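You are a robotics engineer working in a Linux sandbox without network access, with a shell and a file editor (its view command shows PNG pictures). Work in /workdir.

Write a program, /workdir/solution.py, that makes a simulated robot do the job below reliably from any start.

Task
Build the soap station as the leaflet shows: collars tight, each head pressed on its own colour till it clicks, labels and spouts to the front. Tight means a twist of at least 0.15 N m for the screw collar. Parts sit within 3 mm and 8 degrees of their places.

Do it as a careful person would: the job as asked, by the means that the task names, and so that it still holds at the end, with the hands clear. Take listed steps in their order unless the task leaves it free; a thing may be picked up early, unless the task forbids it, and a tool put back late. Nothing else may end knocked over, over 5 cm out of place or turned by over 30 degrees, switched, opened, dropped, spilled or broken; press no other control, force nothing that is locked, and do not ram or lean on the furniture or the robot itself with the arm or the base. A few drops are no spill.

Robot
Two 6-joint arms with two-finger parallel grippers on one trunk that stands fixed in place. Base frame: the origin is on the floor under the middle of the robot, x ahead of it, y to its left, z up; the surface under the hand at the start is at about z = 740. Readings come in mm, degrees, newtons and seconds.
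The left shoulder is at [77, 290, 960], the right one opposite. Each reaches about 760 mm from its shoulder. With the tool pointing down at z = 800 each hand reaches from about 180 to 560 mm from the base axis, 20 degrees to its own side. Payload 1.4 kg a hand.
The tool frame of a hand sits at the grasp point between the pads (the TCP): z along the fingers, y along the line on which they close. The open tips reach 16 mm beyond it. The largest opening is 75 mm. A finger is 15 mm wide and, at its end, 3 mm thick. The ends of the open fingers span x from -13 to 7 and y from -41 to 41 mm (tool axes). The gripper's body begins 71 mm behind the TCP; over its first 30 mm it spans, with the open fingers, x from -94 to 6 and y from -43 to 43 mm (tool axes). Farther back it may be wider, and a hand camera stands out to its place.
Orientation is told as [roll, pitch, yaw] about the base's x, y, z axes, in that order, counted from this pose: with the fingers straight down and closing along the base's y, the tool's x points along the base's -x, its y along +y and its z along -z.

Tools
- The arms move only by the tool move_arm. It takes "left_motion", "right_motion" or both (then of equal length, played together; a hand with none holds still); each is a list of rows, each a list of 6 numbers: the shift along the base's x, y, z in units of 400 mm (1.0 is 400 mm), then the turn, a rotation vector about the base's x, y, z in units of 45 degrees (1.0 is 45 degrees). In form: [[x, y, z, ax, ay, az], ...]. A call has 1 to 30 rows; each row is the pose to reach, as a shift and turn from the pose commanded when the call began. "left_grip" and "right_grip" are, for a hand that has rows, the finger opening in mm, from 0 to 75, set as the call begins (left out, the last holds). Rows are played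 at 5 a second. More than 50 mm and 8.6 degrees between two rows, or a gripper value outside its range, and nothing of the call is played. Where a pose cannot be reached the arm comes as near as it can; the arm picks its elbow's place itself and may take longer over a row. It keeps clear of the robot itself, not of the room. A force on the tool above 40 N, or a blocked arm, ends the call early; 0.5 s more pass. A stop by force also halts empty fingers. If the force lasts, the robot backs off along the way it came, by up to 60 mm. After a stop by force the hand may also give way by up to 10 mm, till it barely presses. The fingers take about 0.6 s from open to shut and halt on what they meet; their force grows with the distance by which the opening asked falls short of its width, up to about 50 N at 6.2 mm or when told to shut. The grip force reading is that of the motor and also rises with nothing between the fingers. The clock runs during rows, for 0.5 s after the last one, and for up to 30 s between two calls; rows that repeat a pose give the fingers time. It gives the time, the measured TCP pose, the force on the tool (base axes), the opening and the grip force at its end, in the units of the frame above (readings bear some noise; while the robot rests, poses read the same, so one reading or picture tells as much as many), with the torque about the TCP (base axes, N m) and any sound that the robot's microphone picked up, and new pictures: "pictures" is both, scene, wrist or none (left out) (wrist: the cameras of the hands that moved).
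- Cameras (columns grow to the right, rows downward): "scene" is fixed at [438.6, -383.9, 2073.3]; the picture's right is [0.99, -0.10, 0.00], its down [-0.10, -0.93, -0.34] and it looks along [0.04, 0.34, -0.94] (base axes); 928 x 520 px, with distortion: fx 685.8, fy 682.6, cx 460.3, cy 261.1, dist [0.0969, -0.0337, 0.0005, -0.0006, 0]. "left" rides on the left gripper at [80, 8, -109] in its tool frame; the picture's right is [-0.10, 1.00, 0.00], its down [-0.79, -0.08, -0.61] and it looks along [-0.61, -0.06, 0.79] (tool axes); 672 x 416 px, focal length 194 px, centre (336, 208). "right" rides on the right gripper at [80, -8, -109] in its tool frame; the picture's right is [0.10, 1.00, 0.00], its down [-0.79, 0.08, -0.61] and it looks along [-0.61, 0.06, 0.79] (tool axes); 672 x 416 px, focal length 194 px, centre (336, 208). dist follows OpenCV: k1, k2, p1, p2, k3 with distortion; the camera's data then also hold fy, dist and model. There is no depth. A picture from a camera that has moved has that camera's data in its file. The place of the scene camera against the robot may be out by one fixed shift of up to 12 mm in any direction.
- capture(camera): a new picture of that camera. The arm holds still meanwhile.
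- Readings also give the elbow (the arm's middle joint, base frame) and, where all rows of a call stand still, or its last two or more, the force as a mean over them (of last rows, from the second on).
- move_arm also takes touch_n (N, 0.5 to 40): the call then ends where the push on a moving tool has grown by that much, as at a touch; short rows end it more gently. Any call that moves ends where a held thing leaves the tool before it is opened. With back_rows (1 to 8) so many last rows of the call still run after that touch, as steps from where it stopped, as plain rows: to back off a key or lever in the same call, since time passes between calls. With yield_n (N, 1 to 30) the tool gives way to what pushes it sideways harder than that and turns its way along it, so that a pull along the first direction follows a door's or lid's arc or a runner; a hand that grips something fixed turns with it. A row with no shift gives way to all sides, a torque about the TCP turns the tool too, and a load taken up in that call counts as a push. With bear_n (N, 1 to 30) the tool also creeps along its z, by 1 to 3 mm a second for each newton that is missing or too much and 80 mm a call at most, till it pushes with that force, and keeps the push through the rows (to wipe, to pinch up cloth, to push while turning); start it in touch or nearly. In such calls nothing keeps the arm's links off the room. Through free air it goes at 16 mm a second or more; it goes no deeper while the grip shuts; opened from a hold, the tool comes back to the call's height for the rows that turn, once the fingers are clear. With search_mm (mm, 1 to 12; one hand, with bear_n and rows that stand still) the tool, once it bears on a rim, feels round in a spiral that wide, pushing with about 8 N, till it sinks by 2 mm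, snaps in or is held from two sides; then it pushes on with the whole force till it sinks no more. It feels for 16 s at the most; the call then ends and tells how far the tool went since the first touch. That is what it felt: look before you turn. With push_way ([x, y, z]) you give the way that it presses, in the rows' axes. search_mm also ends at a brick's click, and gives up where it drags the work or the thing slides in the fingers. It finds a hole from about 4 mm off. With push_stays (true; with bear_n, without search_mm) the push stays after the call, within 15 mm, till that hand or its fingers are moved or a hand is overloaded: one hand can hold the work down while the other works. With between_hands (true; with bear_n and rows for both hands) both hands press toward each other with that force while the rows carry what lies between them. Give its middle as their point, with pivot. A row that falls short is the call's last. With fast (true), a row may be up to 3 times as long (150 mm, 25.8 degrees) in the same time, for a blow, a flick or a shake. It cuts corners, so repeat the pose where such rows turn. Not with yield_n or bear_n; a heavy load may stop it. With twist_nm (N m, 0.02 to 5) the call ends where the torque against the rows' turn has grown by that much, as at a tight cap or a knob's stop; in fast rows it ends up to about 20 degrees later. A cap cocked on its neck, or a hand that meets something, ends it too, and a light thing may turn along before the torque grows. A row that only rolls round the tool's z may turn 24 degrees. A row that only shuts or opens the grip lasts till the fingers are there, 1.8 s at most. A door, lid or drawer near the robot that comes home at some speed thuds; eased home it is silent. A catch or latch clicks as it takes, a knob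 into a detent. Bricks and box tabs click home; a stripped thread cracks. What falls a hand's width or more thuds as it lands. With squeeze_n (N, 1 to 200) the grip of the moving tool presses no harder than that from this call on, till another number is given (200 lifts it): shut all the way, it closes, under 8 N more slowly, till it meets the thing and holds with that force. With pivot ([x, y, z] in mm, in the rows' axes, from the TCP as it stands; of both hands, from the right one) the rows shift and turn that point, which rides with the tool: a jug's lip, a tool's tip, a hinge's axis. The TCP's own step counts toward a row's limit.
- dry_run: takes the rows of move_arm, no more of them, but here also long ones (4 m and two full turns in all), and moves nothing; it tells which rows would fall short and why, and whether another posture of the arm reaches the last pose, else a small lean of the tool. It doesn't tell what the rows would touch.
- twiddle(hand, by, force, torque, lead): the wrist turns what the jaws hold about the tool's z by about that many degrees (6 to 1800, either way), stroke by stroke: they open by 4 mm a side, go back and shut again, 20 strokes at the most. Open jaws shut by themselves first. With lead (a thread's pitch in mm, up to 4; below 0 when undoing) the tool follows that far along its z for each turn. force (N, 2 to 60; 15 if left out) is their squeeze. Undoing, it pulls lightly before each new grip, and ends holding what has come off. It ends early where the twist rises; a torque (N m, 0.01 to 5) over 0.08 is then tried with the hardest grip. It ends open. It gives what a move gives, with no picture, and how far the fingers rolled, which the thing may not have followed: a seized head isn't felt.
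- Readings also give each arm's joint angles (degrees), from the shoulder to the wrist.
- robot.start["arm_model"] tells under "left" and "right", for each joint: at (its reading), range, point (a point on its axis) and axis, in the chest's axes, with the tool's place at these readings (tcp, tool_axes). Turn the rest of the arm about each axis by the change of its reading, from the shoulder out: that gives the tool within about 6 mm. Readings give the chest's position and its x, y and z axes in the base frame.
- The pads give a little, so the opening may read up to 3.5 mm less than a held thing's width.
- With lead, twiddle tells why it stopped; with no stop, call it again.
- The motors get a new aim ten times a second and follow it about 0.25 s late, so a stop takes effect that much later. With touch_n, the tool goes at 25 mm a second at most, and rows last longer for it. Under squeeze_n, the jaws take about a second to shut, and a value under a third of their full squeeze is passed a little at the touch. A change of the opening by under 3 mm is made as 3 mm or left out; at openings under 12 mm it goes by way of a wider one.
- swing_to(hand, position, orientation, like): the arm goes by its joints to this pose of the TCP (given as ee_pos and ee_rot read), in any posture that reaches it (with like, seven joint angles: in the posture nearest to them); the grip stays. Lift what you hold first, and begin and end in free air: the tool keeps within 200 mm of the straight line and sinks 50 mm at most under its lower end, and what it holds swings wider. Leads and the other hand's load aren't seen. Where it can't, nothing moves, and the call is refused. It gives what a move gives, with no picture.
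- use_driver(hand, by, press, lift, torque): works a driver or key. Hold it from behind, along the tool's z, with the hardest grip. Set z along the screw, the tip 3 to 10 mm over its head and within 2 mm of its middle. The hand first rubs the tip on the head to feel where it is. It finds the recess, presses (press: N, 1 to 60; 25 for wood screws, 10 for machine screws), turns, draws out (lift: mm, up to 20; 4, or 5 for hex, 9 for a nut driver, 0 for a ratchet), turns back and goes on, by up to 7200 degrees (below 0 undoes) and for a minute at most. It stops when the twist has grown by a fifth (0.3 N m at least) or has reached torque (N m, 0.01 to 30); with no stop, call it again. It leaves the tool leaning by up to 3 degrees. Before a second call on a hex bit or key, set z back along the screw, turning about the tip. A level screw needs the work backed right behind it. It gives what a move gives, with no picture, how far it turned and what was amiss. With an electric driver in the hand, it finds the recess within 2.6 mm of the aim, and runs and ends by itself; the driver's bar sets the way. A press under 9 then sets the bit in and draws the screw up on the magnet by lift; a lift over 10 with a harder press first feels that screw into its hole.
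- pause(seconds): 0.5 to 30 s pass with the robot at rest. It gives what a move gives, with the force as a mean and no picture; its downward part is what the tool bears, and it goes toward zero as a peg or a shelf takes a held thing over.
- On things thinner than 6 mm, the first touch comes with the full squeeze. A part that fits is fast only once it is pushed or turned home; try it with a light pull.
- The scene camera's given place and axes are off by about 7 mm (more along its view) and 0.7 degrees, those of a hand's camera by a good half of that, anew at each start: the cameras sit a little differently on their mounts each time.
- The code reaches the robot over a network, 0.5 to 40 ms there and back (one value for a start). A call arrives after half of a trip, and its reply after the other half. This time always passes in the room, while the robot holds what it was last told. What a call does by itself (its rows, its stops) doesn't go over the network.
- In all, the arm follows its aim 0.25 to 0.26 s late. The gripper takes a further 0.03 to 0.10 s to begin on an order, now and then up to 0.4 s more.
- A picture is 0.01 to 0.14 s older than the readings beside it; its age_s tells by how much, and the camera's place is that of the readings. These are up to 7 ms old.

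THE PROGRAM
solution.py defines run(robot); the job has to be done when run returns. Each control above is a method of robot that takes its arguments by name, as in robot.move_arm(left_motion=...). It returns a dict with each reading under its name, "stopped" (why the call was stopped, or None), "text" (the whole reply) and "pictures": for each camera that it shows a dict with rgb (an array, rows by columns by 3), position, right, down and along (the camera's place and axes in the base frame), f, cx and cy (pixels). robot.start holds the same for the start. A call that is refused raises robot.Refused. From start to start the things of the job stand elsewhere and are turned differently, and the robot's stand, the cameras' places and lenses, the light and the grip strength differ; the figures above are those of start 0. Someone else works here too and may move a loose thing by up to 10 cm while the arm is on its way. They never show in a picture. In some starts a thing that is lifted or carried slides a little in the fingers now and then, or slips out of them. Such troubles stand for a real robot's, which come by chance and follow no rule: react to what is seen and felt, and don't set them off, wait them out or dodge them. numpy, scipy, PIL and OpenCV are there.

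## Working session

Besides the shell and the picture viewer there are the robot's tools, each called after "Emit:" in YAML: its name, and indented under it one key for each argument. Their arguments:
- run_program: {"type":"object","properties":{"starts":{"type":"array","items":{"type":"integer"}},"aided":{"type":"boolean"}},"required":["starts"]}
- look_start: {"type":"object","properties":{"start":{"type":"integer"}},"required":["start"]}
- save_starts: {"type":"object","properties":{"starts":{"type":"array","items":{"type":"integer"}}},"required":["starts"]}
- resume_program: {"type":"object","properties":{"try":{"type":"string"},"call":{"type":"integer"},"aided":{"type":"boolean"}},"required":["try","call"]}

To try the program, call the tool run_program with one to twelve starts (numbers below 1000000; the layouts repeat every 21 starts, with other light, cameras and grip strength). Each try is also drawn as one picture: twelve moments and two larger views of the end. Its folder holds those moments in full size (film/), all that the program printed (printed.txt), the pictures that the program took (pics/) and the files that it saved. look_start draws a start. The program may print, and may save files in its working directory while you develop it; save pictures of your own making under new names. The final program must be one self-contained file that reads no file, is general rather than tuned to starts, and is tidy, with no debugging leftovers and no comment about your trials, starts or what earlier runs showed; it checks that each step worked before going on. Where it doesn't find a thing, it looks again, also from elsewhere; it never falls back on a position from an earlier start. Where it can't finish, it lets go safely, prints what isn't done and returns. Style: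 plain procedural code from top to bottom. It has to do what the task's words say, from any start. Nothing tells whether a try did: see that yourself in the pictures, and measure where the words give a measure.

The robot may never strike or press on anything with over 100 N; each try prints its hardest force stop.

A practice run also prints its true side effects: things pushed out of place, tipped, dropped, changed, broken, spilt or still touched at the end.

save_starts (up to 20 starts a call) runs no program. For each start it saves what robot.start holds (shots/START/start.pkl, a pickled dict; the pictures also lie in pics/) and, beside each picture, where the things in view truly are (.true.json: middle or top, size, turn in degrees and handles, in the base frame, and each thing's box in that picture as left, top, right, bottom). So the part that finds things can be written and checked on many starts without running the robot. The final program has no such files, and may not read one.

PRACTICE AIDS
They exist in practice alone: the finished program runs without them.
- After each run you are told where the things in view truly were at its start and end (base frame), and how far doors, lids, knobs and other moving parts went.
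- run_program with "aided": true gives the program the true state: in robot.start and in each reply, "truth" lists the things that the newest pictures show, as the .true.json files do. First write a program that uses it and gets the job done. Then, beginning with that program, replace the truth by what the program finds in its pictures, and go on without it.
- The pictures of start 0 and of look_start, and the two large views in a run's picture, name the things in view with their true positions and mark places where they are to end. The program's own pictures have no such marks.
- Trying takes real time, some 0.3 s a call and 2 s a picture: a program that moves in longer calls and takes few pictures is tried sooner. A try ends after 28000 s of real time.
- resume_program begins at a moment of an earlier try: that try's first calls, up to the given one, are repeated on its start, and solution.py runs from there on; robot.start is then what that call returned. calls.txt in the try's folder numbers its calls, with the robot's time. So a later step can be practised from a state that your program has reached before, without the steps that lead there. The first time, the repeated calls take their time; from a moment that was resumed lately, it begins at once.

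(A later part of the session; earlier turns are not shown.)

```bash
cd /workdir && cat src/50_motion.py src/60_plan.py
```

```text
# ---------------------------------------------------------------- keeping clear

def hand_points(hand, opening):
    return np.vstack([PALM_SKINS[hand]] + [FINGER_SKINS[side] + (0, side * opening / 2, 0) for side in (-1, 1)])


def gap_to(points, pose, bulk):
    """The least distance from points to a bulk at this pose; below zero they are inside."""
    local = moved(inverse(pose), points)
    least = np.inf
    for x, y, length, width, radius, bottom, top in bulk:
        u, v = np.abs(local[:, 0] - x) - length + radius, np.abs(local[:, 1] - y) - width + radius
        level = np.hypot(np.maximum(u, 0), np.maximum(v, 0)) + np.minimum(np.maximum(u, v), 0) - radius
        height = np.maximum(bottom - local[:, 2], local[:, 2] - top)
        outside = np.hypot(np.maximum(level, 0), np.maximum(height, 0))
        least = min(least, (outside + np.minimum(np.maximum(level, height), 0)).min())
    return least


def clearance(points, without=()):
    """The least distance from points in the room to the things; 40 at the most."""
    low, high, least = points.min(0), points.max(0), 40.0
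    for name, thing in THINGS.items():
        if name not in without and thing['hand'] is None and thing['pose'] is not None:
            place = thing['pose'][:3, 3]
            if math.hypot(*np.maximum(np.maximum(low - place, place - high), 0)) < thing['size'] + least:
                least = min(least, gap_to(points, thing['pose'], BULK[thing['kind']]))
    return least


def as_polar(hand, T):
    """A tool pose as azimuth and distance from the shoulder, height, yaw from the azimuth, lean and tilt."""
    x, y = T[:2, 3] - shoulder(hand)[:2, 3]
    azimuth, R = math.degrees(math.atan2(y, x)), T @ DOWN
    return np.array([azimuth, math.hypot(x, y), T[2, 3], wrapped(heading(R) - azimuth),
                     math.degrees(math.asin(np.clip(R[2, 0], -1, 1))), math.degrees(math.atan2(R[2, 1], R[2, 2]))])


def from_polar(hand, polar):
    azimuth, distance, z, yaw, lean, tilt = polar
    x, y = moved(shoulder(hand) @ turn('z', azimuth), (distance, 0, 0))[:2]
    return aim((x, y, z), azimuth + yaw, lean, tilt)


def polar_line(hand, a, b):
    """Poses from a to b, both polar, about 20 mm or 4 degrees apart."""
    change = b - a
    length = np.linalg.norm([math.radians(change[0]) * max(a[1], b[1]), change[1], change[2]])
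    count = max(1, math.ceil(max(length / 20, np.abs([change[0] + change[3], *change[4:]]).sum() / 4)))
    return [from_polar(hand, a + change * (i + 1) / count) for i in range(count)]


def route(hand, start, goal, opening, load=None, level=False):
    """Poses that lead from start to goal within reach and clear of everything, or None.

    The load is points on what the hand holds; with level, it is not tipped on the way.
    Where it can, the way leads high, above anything that may have been put on the table unseen.
    """
    points = hand_points(hand, opening) if load is None else np.vstack([hand_points(hand, opening), load])

    def room(T):
        """The clearance at a pose, and the height above the table."""
        there = moved(T, points)
        return min(clearance(there), there[:, 2].min() - TABLE), there[:, 2].min() - TABLE

    def passable(T, high):
        wanted = min(18, *(gap - 1.5 + 0.15 * max(0, apart(T, end) - 20) for end, gap, _ in ends))
        floor = min(130 * high, *(low - 2 + max(0, math.dist(T[:2, 3], end[:2, 3]) - 15) for end, _, low in ends))
        return leeway(hand, T) > least_leeway and np.greater(room(T), (wanted, floor)).all()

    def free(p, q, high=False):
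        poses = polar_line(hand, p, q)
        return all(passable(T, high) for T in poses[::-4] + poses)

    def over(high):
        """A way up, across and down again."""
        for height, distance in itertools.product(np.arange(min(a[2], b[2]), 1060, 30), (800, 560, 450)):
            way = [a] + [np.r_[end[0], min(end[1], distance), max(end[2], height), end[3:]] for end in (a, b)] + [b]
            if all(free(way[i], way[i + 1], high) for i in (1, 0, 2)):
                return way
        return None

    def grow(tree, target):
        """Add a branch towards the target to a list of (polar pose, way to it)."""
        node, way = min(tree, key=lambda item: np.linalg.norm((item[0] - target) * weights))
        share = min(1.0, 120 / (np.linalg.norm((target - node) * weights) + 1e-6))
        new = node + (target - node) * share
        if free(node, new):
            tree.append((new, way + [new]))
            return share == 1 or grow(tree, target)
        return False

    def roundabout():
        """A way found by growing trees from both ends until they meet."""
        low = np.r_[min(a[0], b[0]) - 35, 200, 800, -140, np.minimum(a, b)[4:] - (0 if level else 20, 0)]
        top = np.r_[max(a[0], b[0]) + 35, 680, 1090, 140, np.maximum(a, b)[4:] + (0 if level else 25, 0)]
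        trees, chance = ([(a, [a])], [(b, [b])]), np.random.default_rng(0)
        for attempt in range(700):
            this, other = trees[attempt % 2], trees[1 - attempt % 2]
            size = len(this)
            target = chance.uniform(low, top)
            if attempt % 3 == 0:
                target = this[0][0] + (target - this[0][0]) * chance.random(6) / 2
            grow(this, np.minimum(target, (np.inf,) * 4 + (86, np.inf)))
            if len(this) > size and grow(other, this[-1][0]):
                return trees[0][-1][1] + trees[1][-1][1][-2::-1]
        return None

    ends = [(start, *room(start)), (goal, *room(goal))]
    least_leeway = min(2, leeway(hand, start) - 1, leeway(hand, goal) - 1)
    a, b, weights = as_polar(hand, start), as_polar(hand, goal), np.array([7, 1, 1, 2, 3.5, 3.5])
    high_way = [a, b] if free(a, b, True) else over(True)
    way = high_way or over(False) or roundabout()
    if way is None:
        return None
    poses, at = [], 0
    while at < len(way) - 1:
        to = next(i for i in range(len(way) - 1, at, -1) if i == at + 1 or free(way[at], way[i], bool(high_way)))
        poses, at = poses + polar_line(hand, way[at], way[to]), to
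    return poses


# ---------------------------------------------------------------- moving

PARKING = (30, 260, 1000, 0, 0)
WRIST_STIFFNESS = 240.0   # N mm for each degree


def as_row(start, T):
    return np.r_[(T[:3, 3] - start[:3, 3]) / 400, untwist(T @ inverse(start))[:3] / 45]


def command_for(hand, T):
    """The pose to command so that the tool truly comes to this one."""
    command = shoulder(hand) @ forward(hand, joints_for(hand, T)[0])
    trim = ARMS[hand]['trim']
    return shift(*command[:3, 3]) @ twist(trim) @ shift(*-command[:3, 3]) @ command


def play(hand, poses, grip=None, rest=0, **options):
    """Move the tool through these poses, then rest for some rows."""
    commands = [command_for(hand, T) for T in poses]
    if grip is not None:
        options[hand + '_grip'], ARMS[hand]['shut'] = float(grip), grip == 0
    return send(hand, commands + (commands[-1:] or [ARMS[hand]['command']]) * rest, **options)


def in_steps(commands):
    """The poses after the first, with more between them where a step is too long for one row."""
    steps = []
    for before, command in zip(commands, commands[1:]):
        row = as_row(before, command)
        count = max(1, math.ceil(max(np.linalg.norm(row[:3]) * 400 / 45, np.linalg.norm(row[3:]) * 45 / 8.2)))
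        steps += [shift(*(before[:3, 3] + row[:3] * 400 * share)) @ twist(np.r_[row[3:] * 45 * share, 0, 0, 0])
                  @ shift(*-before[:3, 3]) @ before for share in np.arange(1, count + 1) / count]
    return steps


def send(hand, commands, may_stop=False, **options):
    """Give the arm rows for these commanded poses. Gives why it stopped, if it may, or None."""
    arm = ARMS[hand]
    while commands:
        commands = in_steps([arm['command']] + commands)
        rows = [as_row(arm['command'], command) for command in commands[:30]]
        rows = list(itertools.takewhile(lambda row: np.linalg.norm(row[3:]) < 3.7, rows))
        try:
            reply = JOB['reply'] = JOB['robot'].move_arm(**{hand + '_motion': [row.tolist() for row in rows]}, **options)
        except JOB['robot'].Refused as refusal:
            raise Trouble(f'a move of the {hand} hand was refused: {refusal}') from None
        arm['command'], commands = commands[len(rows) - 1], commands[len(rows):]
        if reply['stopped'] or 'out of reach' in reply['text']:
            arm['command'], arm['trim'] = read_pose(hand), np.zeros(6)
        if reply['stopped'] and not may_stop:
            raise Trouble(f"the {hand} hand was stopped: {reply['stopped']}")
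        if reply['stopped']:
            return reply['stopped']
    return None


def meets_body(hand, poses):
    """Ask the robot whether its own body is in the way of these poses, which lead on from where the tool is."""
    some = poses[::-math.ceil(len(poses) / 30)][::-1]
    rows = [as_row(ARMS[hand]['command'], command_for(hand, T)).tolist() for T in some]
    try:
        return "robot's body" in JOB['robot'].dry_run(**{hand + '_motion': rows})['text']
    except JOB['robot'].Refused:
        return False


def glide(hand, T, speed=12.0, **options):
    """Move straight to a pose, gently at both ends, at about this many mm a row."""
    arm = ARMS[hand]
    start = true_pose(hand, backward(hand, inverse(shoulder(hand)) @ arm['command'])[0], arm['errors'])
    start = shift(*start[:3, 3]) @ inverse(twist(arm['trim'])) @ shift(*-start[:3, 3]) @ start
    change = untwist(inverse(start) @ T)
    count = 3 + int(max(np.linalg.norm(change[3:]), 3 * np.linalg.norm(change[:3])) / speed)
    return play(hand, [start @ twist(change * (1 - math.cos(math.pi * (i + 1) / count)) / 2) for i in range(count)], **options)


def shortfall(hand, T):
    """The turn and shift, in the room's axes, that the tool lacks to this pose."""
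    row = as_row(tool(hand), T)
    return np.r_[row[3:] * 45, row[:3] * 400]


def nudge(hand, T, **options):
    """A short, gentle move."""
    before = ARMS[hand]['command']
    change = untwist(inverse(before) @ command_for(hand, T))
    return send(hand, [before @ twist(change * share) for share in (0.15, 0.5, 0.85, 1)], **options)


def steer(hand, T):
    """Make up for what the soft joints fall short of this pose, in the moves to come."""
    limit = np.repeat((3.0, 12.0), 3)
    ARMS[hand]['trim'] = np.clip(ARMS[hand]['trim'] + shortfall(hand, T) * (0.3, 0.3, 0.3, 0.5, 0.5, 0.3), -limit, limit)


def braced(hand, T, push):
    """The pose to aim at so that the soft wrist gives way to this one when the tool pushes down."""
    q = joints_for(hand, T)[0]
    levers = np.array([(forward(hand, q + step) - forward(hand, q))[2, 3] for step in np.eye(6)[3:]]) / math.radians(1)
    return true_pose(hand, q - np.r_[0, 0, 0, push * levers / WRIST_STIFFNESS], ARMS[hand]['errors'])


def descend(hand, T, start=12):
    """Come down to this pose in short, even steps, steering on the way, so that friction keeps its direction."""
    glide(hand, raised(T, start + 3), 8)
    nudge(hand, raised(T, start))
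    for height in range(start, 0, -3):
        steer(hand, raised(T, height))
        nudge(hand, raised(T, height - 3))


def load_points(hand):
    """Points on what the hand holds, in the tool's axes."""
    arm = ARMS[hand]
    return moved(inverse(arm['grasp']), skin(THINGS[arm['held']]['shape'], 9)) if arm['held'] else None


def post(hand, azimuth, distance, z, yaw, lean):
    """A pose given for the left hand, or its mirror image for the right one."""
    return from_polar(hand, (azimuth * SIDE[hand], distance, z, yaw * SIDE[hand], lean, 0))


def travel(hand, goal, grip=None, alone=True):
    """Go to a pose round whatever is in the way, with the other hand parked."""
    if alone:
        park('left' if hand == 'right' else 'right')
    arm = ARMS[hand]
    opening = max(JOB['reply'][hand + '_opening'], grip or 0)
    level = bool(arm['held']) and THINGS[arm['held']]['kind'] in ('bottle', 'bar')
    poses = route(hand, tool(hand), goal, opening, load_points(hand), level)
    if poses is None:
        raise Trouble(f'the {hand} hand has no free way')
    arm['trim'] = np.zeros(6)
    play(hand, poses[:1] + poses[1:-2:2] + poses[-2:], grip)
    if apart(tool(hand), goal) > 30:
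        raise Trouble(f'the {hand} hand does not get to its place')


def park(hand):
    if apart(tool(hand), post(hand, *PARKING)) > 40:
        travel(hand, post(hand, *PARKING), alone=False)


def look(hand):
    return make_view(hand, JOB['robot'].capture(camera=hand)['pictures'][hand])


def in_sight(hand, T, point):
    """Whether a point is within the camera's picture with the tool at this pose."""
    view = make_view(hand, JOB['robot'].start['pictures'][hand])
    return in_picture(view, moved(inverse(T @ ARMS[hand]['mount']), point))


def begin(robot):
    JOB.update(robot=robot, reply=robot.start)
    THINGS.clear()
    add_thing('stand', 'stand', np.eye(4))
    for hand in SIDE:
        picture = robot.start['pictures'][hand]
        eye = shift(*picture['position'])
        eye[:3, :3] = Rotation.from_matrix(np.array([picture['right'], picture['down'], picture['along']]).T).as_matrix()
        ARMS[hand] = dict(mount=inverse(read_pose(hand)) @ eye, command=read_pose(hand), trim=np.zeros(6),
                          held=None, grasp=None, shut=False)
        set_errors(hand, np.zeros(18))
# ---------------------------------------------------------------- choosing a grip

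LEANS = (0, 10, -10, 20, -20, 30, -30, 40, -40, 50, 60, 70, 78, 85)
LIFT = dict(bottle=70, bar=45, insert=108, collar=35, head=35)      # straight up from where it is taken
HOVER = dict(bottle=36, bar=42, insert=104, collar=60, head=40)     # where it is lined up, above its seat
ENTRY = dict(bottle=27, bar=31, insert=32, collar=32, head=13)      # just short of the narrow part of the way
SHORT = dict(bottle=0, bar=12, insert=0, collar=10, head=0)         # where it is let go


def grip_at(point, yaw, lean, width, cost=0.0, floor=None, skew=0):
    """A way to take a thing: the tool's pose on it before the fingers shut, and once they hold it.

    With a floor, the fingertips come down to that height. Fingers that shut askew turn the thing square to them.
    """
    T = aim(point, yaw, lean) @ shift(z=-8)
    if floor is not None:
        T = raised(T, floor - moved(T, [(-7, 0, 17), (7.5, 0, 17)])[:, 2].min())
    return dict(pose=shift(*point) @ turn('z', skew) @ inverse(shift(*point)) @ T, held=T, width=width, skew=skew,
                opening=min(75.0, width + 16 + abs(skew) * 0.6), cost=cost + 0.1 * abs(lean) + 0.5 * abs(skew))


def grips(kind):
    """The ways to take a thing that stands upright, in its own axes."""
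    around, origin = range(0, 360, 15), (0, 0, 0)
    if kind == 'bottle':
        return ([grip_at((0, 0, 68), yaw, lean, 48) for yaw in range(0, 360, 90) for lean in LEANS]
                + [grip_at(origin, yaw, lean, 24, 5, 93.5) for yaw in around for lean in LEANS])
    if kind == 'bar':
        return [grip_at((x, 0, 0), yaw, lean, 42, abs(x) / 4 + 10 * (floor > 0), floor, skew)
                for x in (0, -25, 25, -45, 45) for yaw in (0, 180) for skew in (0, -10, 10, -18, 18, -26, 26)
                for lean in (0, 15, -15, 30, -30, 38, 45, 50) for floor in (-5, 3)]
    if kind == 'insert':
        return [grip_at(origin, yaw, lean, 13, 0, 4.5) for yaw in range(0, 360, 10) for lean in LEANS]
    if kind == 'collar':
        return [grip_at(origin, yaw, lean, 33, 0, 4.5) for yaw in around for lean in LEANS[:11]]
    return [grip_at(origin, yaw, lean, 27, abs(wrapped(yaw - 90, 180)) / 15, 4.5) for yaw in around
            for lean in LEANS[:11] if abs(wrapped(yaw - 90, 180)) <= 45]


def reach_cost(hand, T, lift):
    least = min(leeway(hand, T), leeway(hand, raised(T, lift)))
    return 0.02 * max(0, 22 - least) ** 2 if least > 1.5 else math.inf


def room_cost(hand, thing, pose, grasp, lift, opening):
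    """How cramped the hand is on a thing at this pose, and on the way straight up."""
    points = moved(pose @ grasp, hand_points(hand, opening))
    palm = points[:len(PALM_SKINS[hand])]
    least = min(palm[:, 2].min() - TABLE - 5, *(clearance(points + (0, 0, up), [thing['name']]) for up in (0, lift / 2, lift)))
    if least < 2.5 or points[:, 2].min() < TABLE + 2.5 or gap_to(points, pose, BULK[thing['kind']]) < 1.5:
        return math.inf
    return 0.15 * max(0, 12 - least) ** 2


def grip_cost(hand, thing, pose, grip, use):
    """How awkward a grip is to 'take', to 'leave' or to 'fit' a thing at this pose; infinite if it can't be used."""
    kind = thing['kind']
    low, high = (SHORT[kind], HOVER[kind]) if use == 'fit' else (0, LIFT[kind])
    grasp, opening = (grip['pose'], grip['opening']) if use == 'take' else (grip['held'], grip['width'] + 10)
    cost = reach_cost(hand, raised(pose @ grasp, low), high - low)
    if cost < math.inf:
        cost += room_cost(hand, thing, raised(pose, low), grasp, high - low, opening)
    if cost < math.inf and use == 'take' and grip['skew']:
        turned = moved(pose @ grasp @ inverse(grip['held']), skin(thing['shape'], 9))
        cost += math.inf if clearance(turned, [thing['name'], 'rest']) < 8 else 0
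    return cost


def goals_like(thing, goal):
    """The poses in which a thing is as good as at this goal."""
    period = dict(bar=180, insert=10, collar=15).get(thing['kind'], 360)
    return [goal @ turn('z', yaw) for yaw in range(0, 360, period)]


def usable(thing, poses, use):
    """(cost, hand, number of the grip, pose) for the grips that work on a thing at any of these poses, best first.

    A grip that is like one tried before counts as worse.
    """
    found, costs = [], {}
    for hand, (number, grip), pose in itertools.product(SIDE, enumerate(GRIPS[thing['kind']]), poses):
        T = pose @ grip['pose' if use == 'take' else 'held']
        key = hand, grip['width'], (np.round(T, 3) + 0.0).tobytes()
        if key not in costs:
            costs[key] = grip_cost(hand, thing, pose, grip, use) + 4 * sum(
                hand == other and np.linalg.norm(untwist(inverse(T) @ tried)[:3]) < 25 for other, tried in thing['tried'])
        if costs[key] < math.inf:
            found.append((costs[key] + grip['cost'] / 2, hand, number, pose))
    return sorted(found, key=lambda item: item[0])


def carries(thing, takes, puts):
    """The plans that join a way of taking a thing to a way of putting it, best first."""
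    ends = {}
    for cost, hand, number, goal in puts:
        ends.setdefault((hand, number), []).append((cost, goal))
    plans = [dict(cost=cost + more + np.linalg.norm(untwist(inverse(start) @ goal)[:3]) / 400, hand=hand, number=number,
                  grip=GRIPS[thing['kind']][number], start=start, goal=goal)
             for cost, hand, number, start in takes for more, goal in ends.get((hand, number), ())]
    return sorted(plans, key=lambda plan: plan['cost'])


def can_approach(hand, thing, T, opening):
    """Whether there is a way to a tool pose on a thing. Near the robot's own body, the robot is asked."""
    way = route(hand, tool(hand), raised(T, LIFT[thing['kind']]), opening)
    near = gap_to(moved(T, hand_points(hand, opening)), np.eye(4), BULK['stand']) < 60
    return way is not None and not (near and meets_body(hand, way + [T]))


def has_way(thing, plan):
    hand, kind, grip = plan['hand'], thing['kind'], plan['grip']
    T = plan['start'] @ grip['pose']
    if not can_approach(hand, thing, T, grip['opening']):
        return False
    thing['hand'] = hand
    way = route(hand, raised(T, LIFT[kind]), raised(plan['goal'] @ grip['held'], HOVER[kind]),
                grip['width'], moved(inverse(grip['held']), skin(thing['shape'], 9)), kind in ('bottle', 'bar'))
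    thing['hand'] = None
    return way is not None


def first_with_way(thing, plans):
    """The first of these plans that can be carried out, trying each tool pose once and only so many."""
    failed = []
    for plan in plans:
        T = plan['start'] @ plan['grip']['pose']
        if len(failed) < 12 and not any(np.allclose(T, other, atol=0.01) for other in failed):
            if has_way(thing, plan):
                return plan
            failed.append(T)
    return None


def free_spots(thing):
    """Places among the things, and so on the table, where this one has room."""
    known = np.array([other['last'][:2, 3] for other in THINGS.values() if other['kind'] not in ('stand', 'leaflet')])
    sides = ConvexHull(np.vstack([known, JOB['places']])).equations
    spots = []
    for x, y in itertools.product(range(260, 640, 20), range(-440, 441, 20)):
        if (sides @ (x, y, 1)).max() < 10:
            room = min(gap_to(np.array([(x, y, TABLE + z) for z in (5, 110)]), other['pose'], BULK[other['kind']])
                       for other in THINGS.values() if other is not thing and other['pose'] is not None)
            spots.append((min(room, 110) - abs(math.hypot(x - 60, abs(y) - 300) - 380) / 8, x, y))
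    chosen = []
    for _, x, y in sorted(spots, reverse=True):
        if all(math.dist((x, y), other) > 90 for other in chosen):
            chosen.append((x, y))
    return chosen[:6]


def plan_relay(thing, takes, puts):
    """The best plan for setting a thing down on the table such that it can then be carried to its goal, or None."""
    body, best = skin(thing['shape'], 9), None
    for x, y in free_spots(thing):
        poses = [shift(x, y, TABLE) @ turn('z', yaw) @ RESTS[thing['kind']][-(thing['kind'] == 'bar')] for yaw in range(0, 360, 30)]
        poses = [pose for pose in poses if clearance(moved(pose, body), [thing['name']]) > 15]
        onward = {id(plan['start']): plan['cost'] for plan in carries(thing, usable(thing, poses, 'take'), puts)[::-1]}
        plans = [dict(plan, cost=plan['cost'] + onward[id(plan['goal'])], relay=True)
                 for plan in carries(thing, takes, usable(thing, poses, 'leave')) if id(plan['goal']) in onward]
        plan = first_with_way(thing, sorted(plans, key=lambda plan: plan['cost']))
        if plan and (best is None or plan['cost'] < best['cost']):
            best = plan
        if best and best['cost'] < takes[0][0] + puts[0][0] + 6:
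            break
    return best


def plan_carry(thing, goal):
    """How to bring a thing to its goal: straight there or, where that is awkward, first to a better place."""
    takes, puts = usable(thing, [thing['pose']], 'take'), usable(thing, goals_like(thing, goal), 'fit')
    if not takes or not puts:
        return None
    plan = first_with_way(thing, carries(thing, takes, puts))
    needed = plan is None or front_in_doubt(thing)
    if needed or (plan['cost'] > takes[0][0] + puts[0][0] + 15 and thing['kind'] != 'insert'):
        relay = plan_relay(thing, takes, puts)
        if relay and (needed or relay['cost'] + 8 < plan['cost']):
            return relay
    return plan


GRIPS = {kind: grips(kind) for kind in LIFT}
```

```bash
cd /workdir && cat src/70_job.py
```

```text
# ---------------------------------------------------------------- taking and putting

SQUEEZE = dict(bottle=25, bar=50, insert=30, collar=35, head=50)
SEATS = dict(bottle=FLOOR, bar=BAR_SEAT, insert=FLOOR + NECK_TOP, collar=118.0, head=152.0)
LOWEST = dict(bottle=-1, bar=7, insert=-1, collar=8, head=0)           # how far a part is lowered, above its seat
FAR_ENOUGH = dict(bottle=8, bar=14, insert=12, collar=22, head=5)      # held back above this, it has not gone in
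LOOSE = dict(collar=6.0, head=2.0)                                     # how high it rests until it is fastened


def lost(thing):
    """Forget where a thing is, with all that sits on it, and give the trouble to raise."""
    set_pose(THINGS[thing['base'] or thing['name']], None)
    return Trouble(f"the {thing['name']} is no longer where it was")


def take_stock(view, point):
    """Make sure that the loose things near a point have not been moved."""
    for thing in THINGS.values():
        if (thing['kind'] in ('block', *LIFT) and thing['base'] is None and thing['hand'] is None
                and math.dist(thing['pose'][:2, 3], point[:2]) < thing['size'] + 130):
            result = fit_things(view, group(thing), thing['pose'], on_table(thing['pose'], 4, 4), slide=9, sway=(0.3, 1.5))
            if result['length'] > 40 and result['share'] < 0.25 and looks_bare(view, thing):
                raise lost(thing)


def check_label(view, thing):
    """Make sure that a view agrees with where a bottle's label is taken to be."""
    votes = front_votes(thing, view)
    if votes[0] < votes.max() - 0.5:
        thing.update(base=None, seat=None, votes=0)
        make_sure_of_front(thing, [view])
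        raise Trouble(f"the label of the {thing['name']} is on another side")


def see_loose(view, thing, pose, doubt, slide=0):
    """Correct the pose of a thing that is to be taken. Gives the pose and the doubt that is left."""
    base = THINGS[thing['base'] or thing['name']]
    members = [(other, inverse(thing['seat']) @ seat) for other, seat in group(base)] if thing['base'] else group(base)
    result = fit_things(view, members, pose, doubt, slide=slide)
    if (result['share'] < 0.3 and (slide or result['length'] > 30)) or apart(result['pose'], thing['pose']) > 16:
        raise lost(thing)
    return result['pose'], result['doubt']


def see_held(view, slack=1):
    """Correct the grasp by a picture: the thing may have sunk or swung between the fingers, a big one also shifted."""
    arm, thing = ARMS[view['hand']], THINGS[view['held']]
    pose = camera(view) @ inverse(arm['grasp'] @ arm['mount'])
    pads = arm['grasp'] @ shift(z=8)
    swing = (6, 4, 8) if thing['kind'] == 'bar' else (0.5, 3, 0.5)
    doubt = (spread((*swing, 0.4, 0.4, 0.4), pads) + spread((0, 0, 3, 0, 0, 4), shift(*pads[:3, 3]))
             + spread((0, 0, 0, slack, 0, slack), pads) * (thing['size'] > 110))
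    result = fit_thing(view, thing, doubt, pose, sway=(0, 0), slide=9)
    if result['share'] > 0.3:
        view['grasp'] = arm['grasp'] = inverse(arm['mount'] @ result['in_camera'])


def holds(hand):
    return JOB['reply'][hand + '_opening'] > 6


def shut(hand, thing, grip, squeeze):
    play(hand, [], grip=0, rest=6, squeeze_n=squeeze)
    if not (holds(hand) and grip['width'] * 0.7 - 3 < JOB['reply'][hand + '_opening'] < grip['width'] + 6):
        play(hand, [], grip=grip['opening'], rest=3)
        glide(hand, raised(tool(hand), 35))
        raise Trouble(f"the fingers missed the {thing['name']}")


def let_go(hand, rise):
    """Open the fingers and go straight up."""
    T = tool(hand)
    play(hand, [], grip=min(75, JOB['reply'][hand + '_opening'] + 12), rest=4)
    ARMS[hand].update(held=None, grasp=None)
    glide(hand, raised(T, rise))


def take(hand, thing, grip):
    arm, lift = ARMS[hand], LIFT[thing['kind']]
    thing['tried'].append((hand, thing['pose'] @ grip['pose']))
    travel(hand, raised(thing['pose'] @ grip['pose'], min(lift, 70)), grip['opening'])
    view = look(hand)
    take_stock(view, thing['pose'][:3, 3])
    eye = inverse(thing['pose']) @ camera(view)
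    pose, doubt = see_loose(view, thing, thing['pose'], on_table(thing['pose'], 4, 3) + spread((0.3, 0.3, 0.3, 1, 1, 1), eye)
                            + spread((0, 0, 0, 0, 0, 2), inverse(upright(thing['pose'], 0)) @ thing['pose']), slide=12)
    if thing['kind'] == 'bottle':
        check_label(view, thing)
    for attempt in range(3):
        descend(hand, pose @ grip['pose'], 9)
        pose, doubt = see_loose(look(hand), thing, pose, doubt)
        miss = (inverse(pose @ grip['pose']) @ tool(hand))[:3, 3]
        if np.abs(miss).max() < 2.5:
            break
    if np.abs(miss).max() > 6:
        glide(hand, raised(tool(hand), 35))
        raise Trouble(f"the fingers do not get to the {thing['name']}")
    shut(hand, thing, grip, SQUEEZE[thing['kind']])
    miss = inverse(pose @ grip['pose']) @ tool(hand)
    arm.update(held=thing['name'], grasp=grip['held'] @ miss @ shift(y=-miss[1, 3]))
    thing.update(hand=hand, pose=pose @ grip['pose'] @ inverse(grip['held']))
    glide(hand, raised(tool(hand), lift))
    if not holds(hand):
        raise Trouble(f"the {thing['name']} slipped out")
    see_held(look(hand), 4 if grip['skew'] else 1)


def lower(hand, T, start, end):
    """Go down towards a pose, from one height above it to another, until something holds the tool back."""
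    descend(hand, raised(T, start))
    for height in np.linspace(start, end, math.ceil((start - end) / 4) + 1)[1:]:
        nudge(hand, raised(T, height))
        lag = -shortfall(hand, raised(T, height))[5]
        if lag > 4.5:
            nudge(hand, raised(T, height + lag - 1))
            return


def set_down(hand, pose):
    """Put the held thing on the table, or back where it came from."""
    thing = THINGS[ARMS[hand]['held']]
    travel(hand, raised(pose @ ARMS[hand]['grasp'], LIFT[thing['kind']]))
    see_held(look(hand))
    lower(hand, pose @ ARMS[hand]['grasp'], 10, -6)
    if apart(pose, thing['pose']) > 1:
        thing.update(base=None, seat=None)
    thing.update(hand=None, pose=pose, last=pose)
    let_go(hand, LIFT[thing['kind']])


def see_station(view, station=None, doubt=None):
    """Where the holder lies for this hand in this posture, and the doubt about it. An earlier result may be given."""
    holder = THINGS['holder']
    if station is not None:
        result = fit_things(view, group(holder), station, doubt, sway=(0.2, 1.2))
        return result['pose'], result['doubt']
    for sway, slide in (((0.5, 2.5), 6), ((1.5, 6), 21)):
        result = fit_things(view, group(holder), holder['pose'], spread(np.full(6, 0.01)), sway=sway, slide=slide)
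        if result['share'] > 0.25 or result['length'] < 25:
            return result['pose'], result['doubt']
    raise lost(holder)


def see_place(view, station, seat):
    """Where a part is to go: the bottle and what is already on it have some play."""
    stack = [(thing, inverse(seat) @ place) for thing, place in group(THINGS['holder'])[1:]
             if thing['kind'] != 'bar' and apart(raised(place, seat[2, 3] - place[2, 3]), seat) < 10]
    if not stack:
        return station @ seat
    return fit_things(view, stack[1:] or stack, station @ seat, spread((0.2, 0.2, 0.5, 0.8, 0.8, 0.1)), sway=(0, 0))['pose']


def viewpoints(hand, goal):
    """From where a seat is looked at, as shifts of the held part from its goal; the last is straight above it.

    The bar hides the holder unless it is held aside, and a hand that leans far has to draw back to see it.
    """
    arm = ARMS[hand]
    kind, T = THINGS[arm['held']]['kind'], goal @ arm['grasp']
    if kind == 'bar':
        return [shift(*goal[:3, 1] * aside) @ shift(z=height) for aside, height in ((-40, 42), (40, 42), (0, 35))
                if not aside or leeway(hand, shift(*goal[:3, 1] * aside) @ raised(T, height)) > 2]
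    if kind != 'insert':
        return [shift(z=HOVER[kind])]
    points, first = np.vstack([hand_points(hand, 13), load_points(hand)]), shift(z=HOVER[kind])
    for back in range(30, 151, 30):
        farther = shift(*-T[:2, 2] * back, HOVER[kind] + 5)
        if in_sight(hand, first @ T, moved(goal, (0, 0, -12))) or leeway(hand, farther @ T) < 3:
            break
        first = farther if clearance(moved(farther @ T, points)) > 8 else first
    return [first, shift(z=45)]


def line_up(hand, seat):
    """Bring the held part over its seat by what the camera shows. Gives the pose that it is to have."""
    arm = ARMS[hand]
    kind = THINGS[arm['held']]['kind']
    station, doubt, goal = None, None, THINGS['holder']['pose'] @ seat
    for offset in viewpoints(hand, goal):
        if station is None:
            travel(hand, offset @ goal @ arm['grasp'])
        else:
            glide(hand, raised(goal @ arm['grasp'], HOVER[kind]))
            glide(hand, offset @ goal @ arm['grasp'])
        view = look(hand)
        see_held(view)
        station, doubt = see_station(view, station, doubt)
        goal = station @ seat if kind == 'bar' else see_place(view, station, seat)
    glide(hand, offset @ goal @ arm['grasp'])
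    return goal


def put(hand, seat):
    """Lower the held part into or onto its place and let it go. If it is held back, try a little to each side."""
    arm, holder = ARMS[hand], THINGS['holder']
    thing = THINGS[arm['held']]
    kind = thing['kind']
    for ahead, aside in ((0, 0), (2, 0), (-2, 0), (0, 0), (0, 2), (0, -2)):
        goal = line_up(hand, seat)
        goal = shift(*moved(turn('z', heading(goal @ arm['grasp'] @ DOWN)), (ahead, aside, 0))) @ goal
        lower(hand, goal @ arm['grasp'], ENTRY[kind], LOWEST[kind])
        see_held(look(hand))
        if (inverse(goal) @ tool(hand) @ inverse(arm['grasp']))[2, 3] < FAR_ENOUGH[kind]:
            thing.update(hand=None, seen=False, fast=kind not in LOOSE, clicked=False, turned=0, tried=[])
            set_seat(thing, holder, raised(seat, LOOSE.get(kind, 0)))
            let_go(hand, 70 if kind == 'bottle' else 50)
            return
        glide(hand, raised(goal @ arm['grasp'], HOVER[kind]))
    raise Trouble(f"the {thing['name']} does not go in")


def see_seated(view, thing, seat):
    """Where a seat is for this hand, and the turn and shift by which the part on it is off; None if that doesn't show."""
    goal = see_station(view)[0] @ seat
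    tip = 1 if thing['kind'] in LOOSE else 2
    result = fit_thing(view, thing, spread((tip, tip, 5, 1, 1, 6)), goal @ inverse(seat) @ thing['seat'], sway=(0, 0), slide=12)
    return goal, untwist(inverse(goal) @ result['pose']) if result['share'] > 0.33 else None


def check(thing, seat):
    """Make sure that a part sits in its place, as far down as it should by now; if not, note where it is."""
    holder, hand, last = THINGS['holder'], min(SIDE, key=lambda hand: apart(tool(hand), thing['pose'])), None
    for view in itertools.chain([look(hand)], views_of(thing['pose'][:3, 3], count=3)):
        error = see_seated(view, thing, seat)[1]
        if error is None:
            continue
        last, room = error, 3 if thing['fast'] else 3 + 3 * LOOSE[thing['kind']]
        if (np.abs(error[:2]).max() < 6 and np.hypot(*error[3:5]) < 3 and -4 < error[5] < room
                and (abs(error[2]) < 5 or not thing['fast'] or thing['kind'] in ('insert', 'collar'))):
            if thing['kind'] == 'bottle':
                check_label(view, thing)
            thing['seen'] = True
            return
    if thing['clicked'] or thing['turned']:
        thing.update(seen=True, fast=False)
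    else:
        thing.update(base=None, seat=None)
        set_pose(thing, None if last is None else holder['pose'] @ seat @ twist(last))
    raise Trouble(f"the {thing['name']} does not sit right")


# ---------------------------------------------------------------- fastening

def collar_grip(pose, yaw, lean):
    return shift(*pose[:3, 3]) @ grip_at((0, 0, 0), yaw, lean, 33, 0, 4.5)['pose']


def plan_strokes(thing):
    """The hand, the lean and the first and last yaw for the longest clockwise strokes on a collar."""
    best = None
    for hand, lean in itertools.product(SIDE, (0, 10, 20, 30, 40)):
        yaws = as_polar(hand, thing['pose'])[0] + np.arange(100, -101, -5)
        points = hand_points(hand, 45)
        poses = [collar_grip(raised(thing['pose'], -LOOSE['collar']), yaw, lean) for yaw in yaws]
        fine = [min(leeway(hand, T), leeway(hand, raised(T, 50))) > 6 and clearance(moved(T, points), [thing['name']]) > 3.5
                for T in poses]
        runs, count = ndimage.label(fine)
        for part in (yaws[runs == number + 1] for number in range(count)):
            merit = np.ptp(part) - 1.5 * lean - apart(tool(hand), thing['pose']) / 15
            if np.ptp(part) >= 30 and (best is None or merit > best[0]):
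                best = merit, hand, lean, part[0], part[-1]
    if best is None:
        raise Stuck(f"the {thing['name']} can't be turned")
    return best[1:]


def tighten(thing, seat):
    """Screw a collar down, stroke by stroke, until the twist has risen well above what is asked."""
    def twist_now():
        return JOB['reply'][hand + '_torque'][2]

    hand, lean, first, last = plan_strokes(thing)
    travel(hand, raised(collar_grip(thing['pose'], first, lean), 42), 45)
    goal, error = see_seated(look(hand), thing, seat)
    pose = goal @ shift(*np.clip(thing['seat'][:3, 3] - seat[:3, 3] if error is None else error[3:], (-2, -2, 0), (2, 2, 8)))
    descend(hand, collar_grip(pose, first, lean), 9)
    levels = []
    while thing['turned'] < 1800:
        shut(hand, thing, dict(width=33, opening=45), 50)
        yaw, careful = first, 0
        while yaw > last:
            step = min(4 if careful else 40, yaw - last)
            pose[2, 3] = max(goal[2, 3], pose[2, 3] - step * 3 / 360)
            poses = [raised(collar_grip(pose, yaw - step * share, lean), -3) for share in np.linspace(0, 1, int(step / 8) + 2)[1:]]
            stopped = play(hand, poses, may_stop=True, **({} if careful else dict(twist_nm=0.22)))
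            reached = yaw + wrapped(as_polar(hand, tool(hand))[[0, 3]].sum() - yaw) if stopped else yaw - step
            thing['turned'], yaw = thing['turned'] + max(yaw - reached, 1), reached
            level = np.median(levels) if levels else 0.0
            if careful and twist_now() > level + 0.33:
                nudge(hand, collar_grip(pose, yaw + 6, lean))
                let_go(hand, 50)
                thing.update(seen=False, fast=True)
                set_seat(thing, THINGS['holder'], seat)
                return
            if stopped or twist_now() > level + 0.2:
                careful = 6
            elif not careful:
                levels.append(twist_now())
            careful = max(0, careful - 1)
        play(hand, [], grip=45, rest=4)
        play(hand, [collar_grip(pose, yaw, lean) for yaw in np.linspace(last, first, int((first - last) / 8) + 2)])
    glide(hand, raised(tool(hand), 50))
    thing.update(base=None, seat=None)
    raise Trouble(f"the {thing['name']} does not get tight")


def push_down(hand, T):
    """Push down from a pose, ever harder, until there is a click. Tells whether there was one."""
    idle, push = JOB['reply'][hand + '_contact_force'][2], 0
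    for depth in range(3, 50, 3):
        stopped = nudge(hand, braced(hand, raised(T, -depth), push), may_stop=True)
        if 'snap' in str(JOB['reply'].get('heard')):
            return True
        if stopped or np.linalg.norm(shortfall(hand, T)[3:5]) > 14:
            break
        push = JOB['reply'][hand + '_contact_force'][2] - idle
        push = push + 2 if push > 4 else 0
    return False


def press(thing, seat):
    """Take hold of a head on its stem, turn its spout to the front and push until it clicks."""
    options = usable(thing, [thing['pose']], 'take')
    if not options:
        raise Stuck(f"the {thing['name']} can't be pressed")
    _, hand, number, _ = options[0]
    grip = GRIPS['head'][number]
    thing['tried'].append((hand, thing['pose'] @ grip['pose']))
    travel(hand, raised(thing['pose'] @ grip['pose'], LIFT['head']), grip['opening'])
    goal, error = see_seated(look(hand), thing, seat)
    if error is None:
        thing['seen'] = False
        raise Trouble(f"the {thing['name']} does not show on its stem")
    goal = goal @ shift(*error[3:])
    descend(hand, goal @ turn('z', error[2]) @ grip['pose'], 9)
    shut(hand, thing, grip, SQUEEZE['head'])
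    T = goal @ grip['pose']
    nudge(hand, T)
    thing['clicked'] = thing['clicked'] or push_down(hand, T)
    glide(hand, raised(T, -3), 6)
    let_go(hand, 50)
    if not thing['clicked']:
        raise Trouble(f"the {thing['name']} does not click")
    thing.update(seen=False, fast=True)
    set_seat(thing, THINGS['holder'], seat)


# ---------------------------------------------------------------- the job

def empty_hands():
    """Put back what a hand still holds, and open fingers that are shut on something that stays."""
    for hand, arm in ARMS.items():
        if arm['held'] and holds(hand):
            set_down(hand, THINGS[arm['held']]['pose'])
        elif arm['held']:
            THINGS[arm['held']].update(hand=None, base=None, seat=None, pose=None, last=tool(hand))
            arm.update(held=None, grasp=None)
        elif arm['shut']:
            let_go(hand, 50)


def recover():
    empty_hands()
    for thing in list(THINGS.values()):
        if thing['pose'] is None and thing['base'] is None:
            search(thing)


def bring(kind, colour, seat):
    """Carry the handiest fitting part to a seat on the holder, or first to a better place on the table."""
    holder = THINGS['holder']
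    plans = [(plan_carry(thing, holder['pose'] @ seat), thing) for thing in THINGS.values()
             if thing['kind'] == kind and thing['base'] != 'holder' and thing['colour'] in (None, colour)]
    if not any(plan for plan, _ in plans):
        raise Trouble(f'no {kind} for the {colour} pocket can be brought')
    plan, thing = min((item for item in plans if item[0]), key=lambda item: item[0]['cost'] + 8 * ('relay' in item[0]))
    take(plan['hand'], thing, plan['grip'])
    if 'relay' not in plan:
        put(plan['hand'], inverse(holder['pose']) @ plan['goal'])
        return
    set_down(plan['hand'], plan['goal'])
    if front_in_doubt(thing):
        make_sure_of_front(thing, [look(plan['hand'])])


def fit_part(kind, colour, x):
    """Bring, check and fasten one part, and deal with what goes wrong on the way. Tells whether it is done."""
    seat, troubles = shift(x, 0, SEATS[kind]), 0
    for step in range(14):
        try:
            recover()
            thing = next((thing for thing, place in group(THINGS['holder'])
                          if thing['kind'] == kind and abs(place[0, 3] - x) < 1), None)
            if thing is None:
                bring(kind, colour, seat)
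            elif not thing['seen']:
                check(thing, upright(thing['seat'], SEATS[kind]))
            elif not thing['fast']:
                (tighten if kind == 'collar' else press)(thing, upright(thing['seat'], SEATS[kind]))
            else:
                return True
        except Trouble as trouble:
            print(f'Trouble: {trouble}')
            troubles += 1
            if troubles == 4:
                break
    return False


def assemble():
    """Do the leaflet's steps in their order. Within a step the farthest pocket comes first; one that fails, again at the end."""
    pockets = sorted(zip(COLOURS, (-PITCH, 0, PITCH)),
                     key=lambda pocket: -np.linalg.norm(moved(THINGS['holder']['pose'], (pocket[1], 0, 0))))
    for kind in SEATS:
        left = [('middle', 0)] if kind == 'bar' else pockets
        for attempt in range(2):
            left = [pocket for pocket in left if not fit_part(kind, *pocket)]
        if left:
            raise Stuck(f'the {kind} for the {left[0][0]} pocket could not be fitted')


def run(robot):
    begin(robot)
    try:
        survey()
        assemble()
    except (Trouble, Stuck) as reason:
        print(f'Not done: {reason}, and the steps after it are left')
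    for step in (empty_hands, lambda: park('left'), lambda: park('right')):
        try:
            step()
        except Trouble as trouble:
            print(f'Not done: {trouble}')
```

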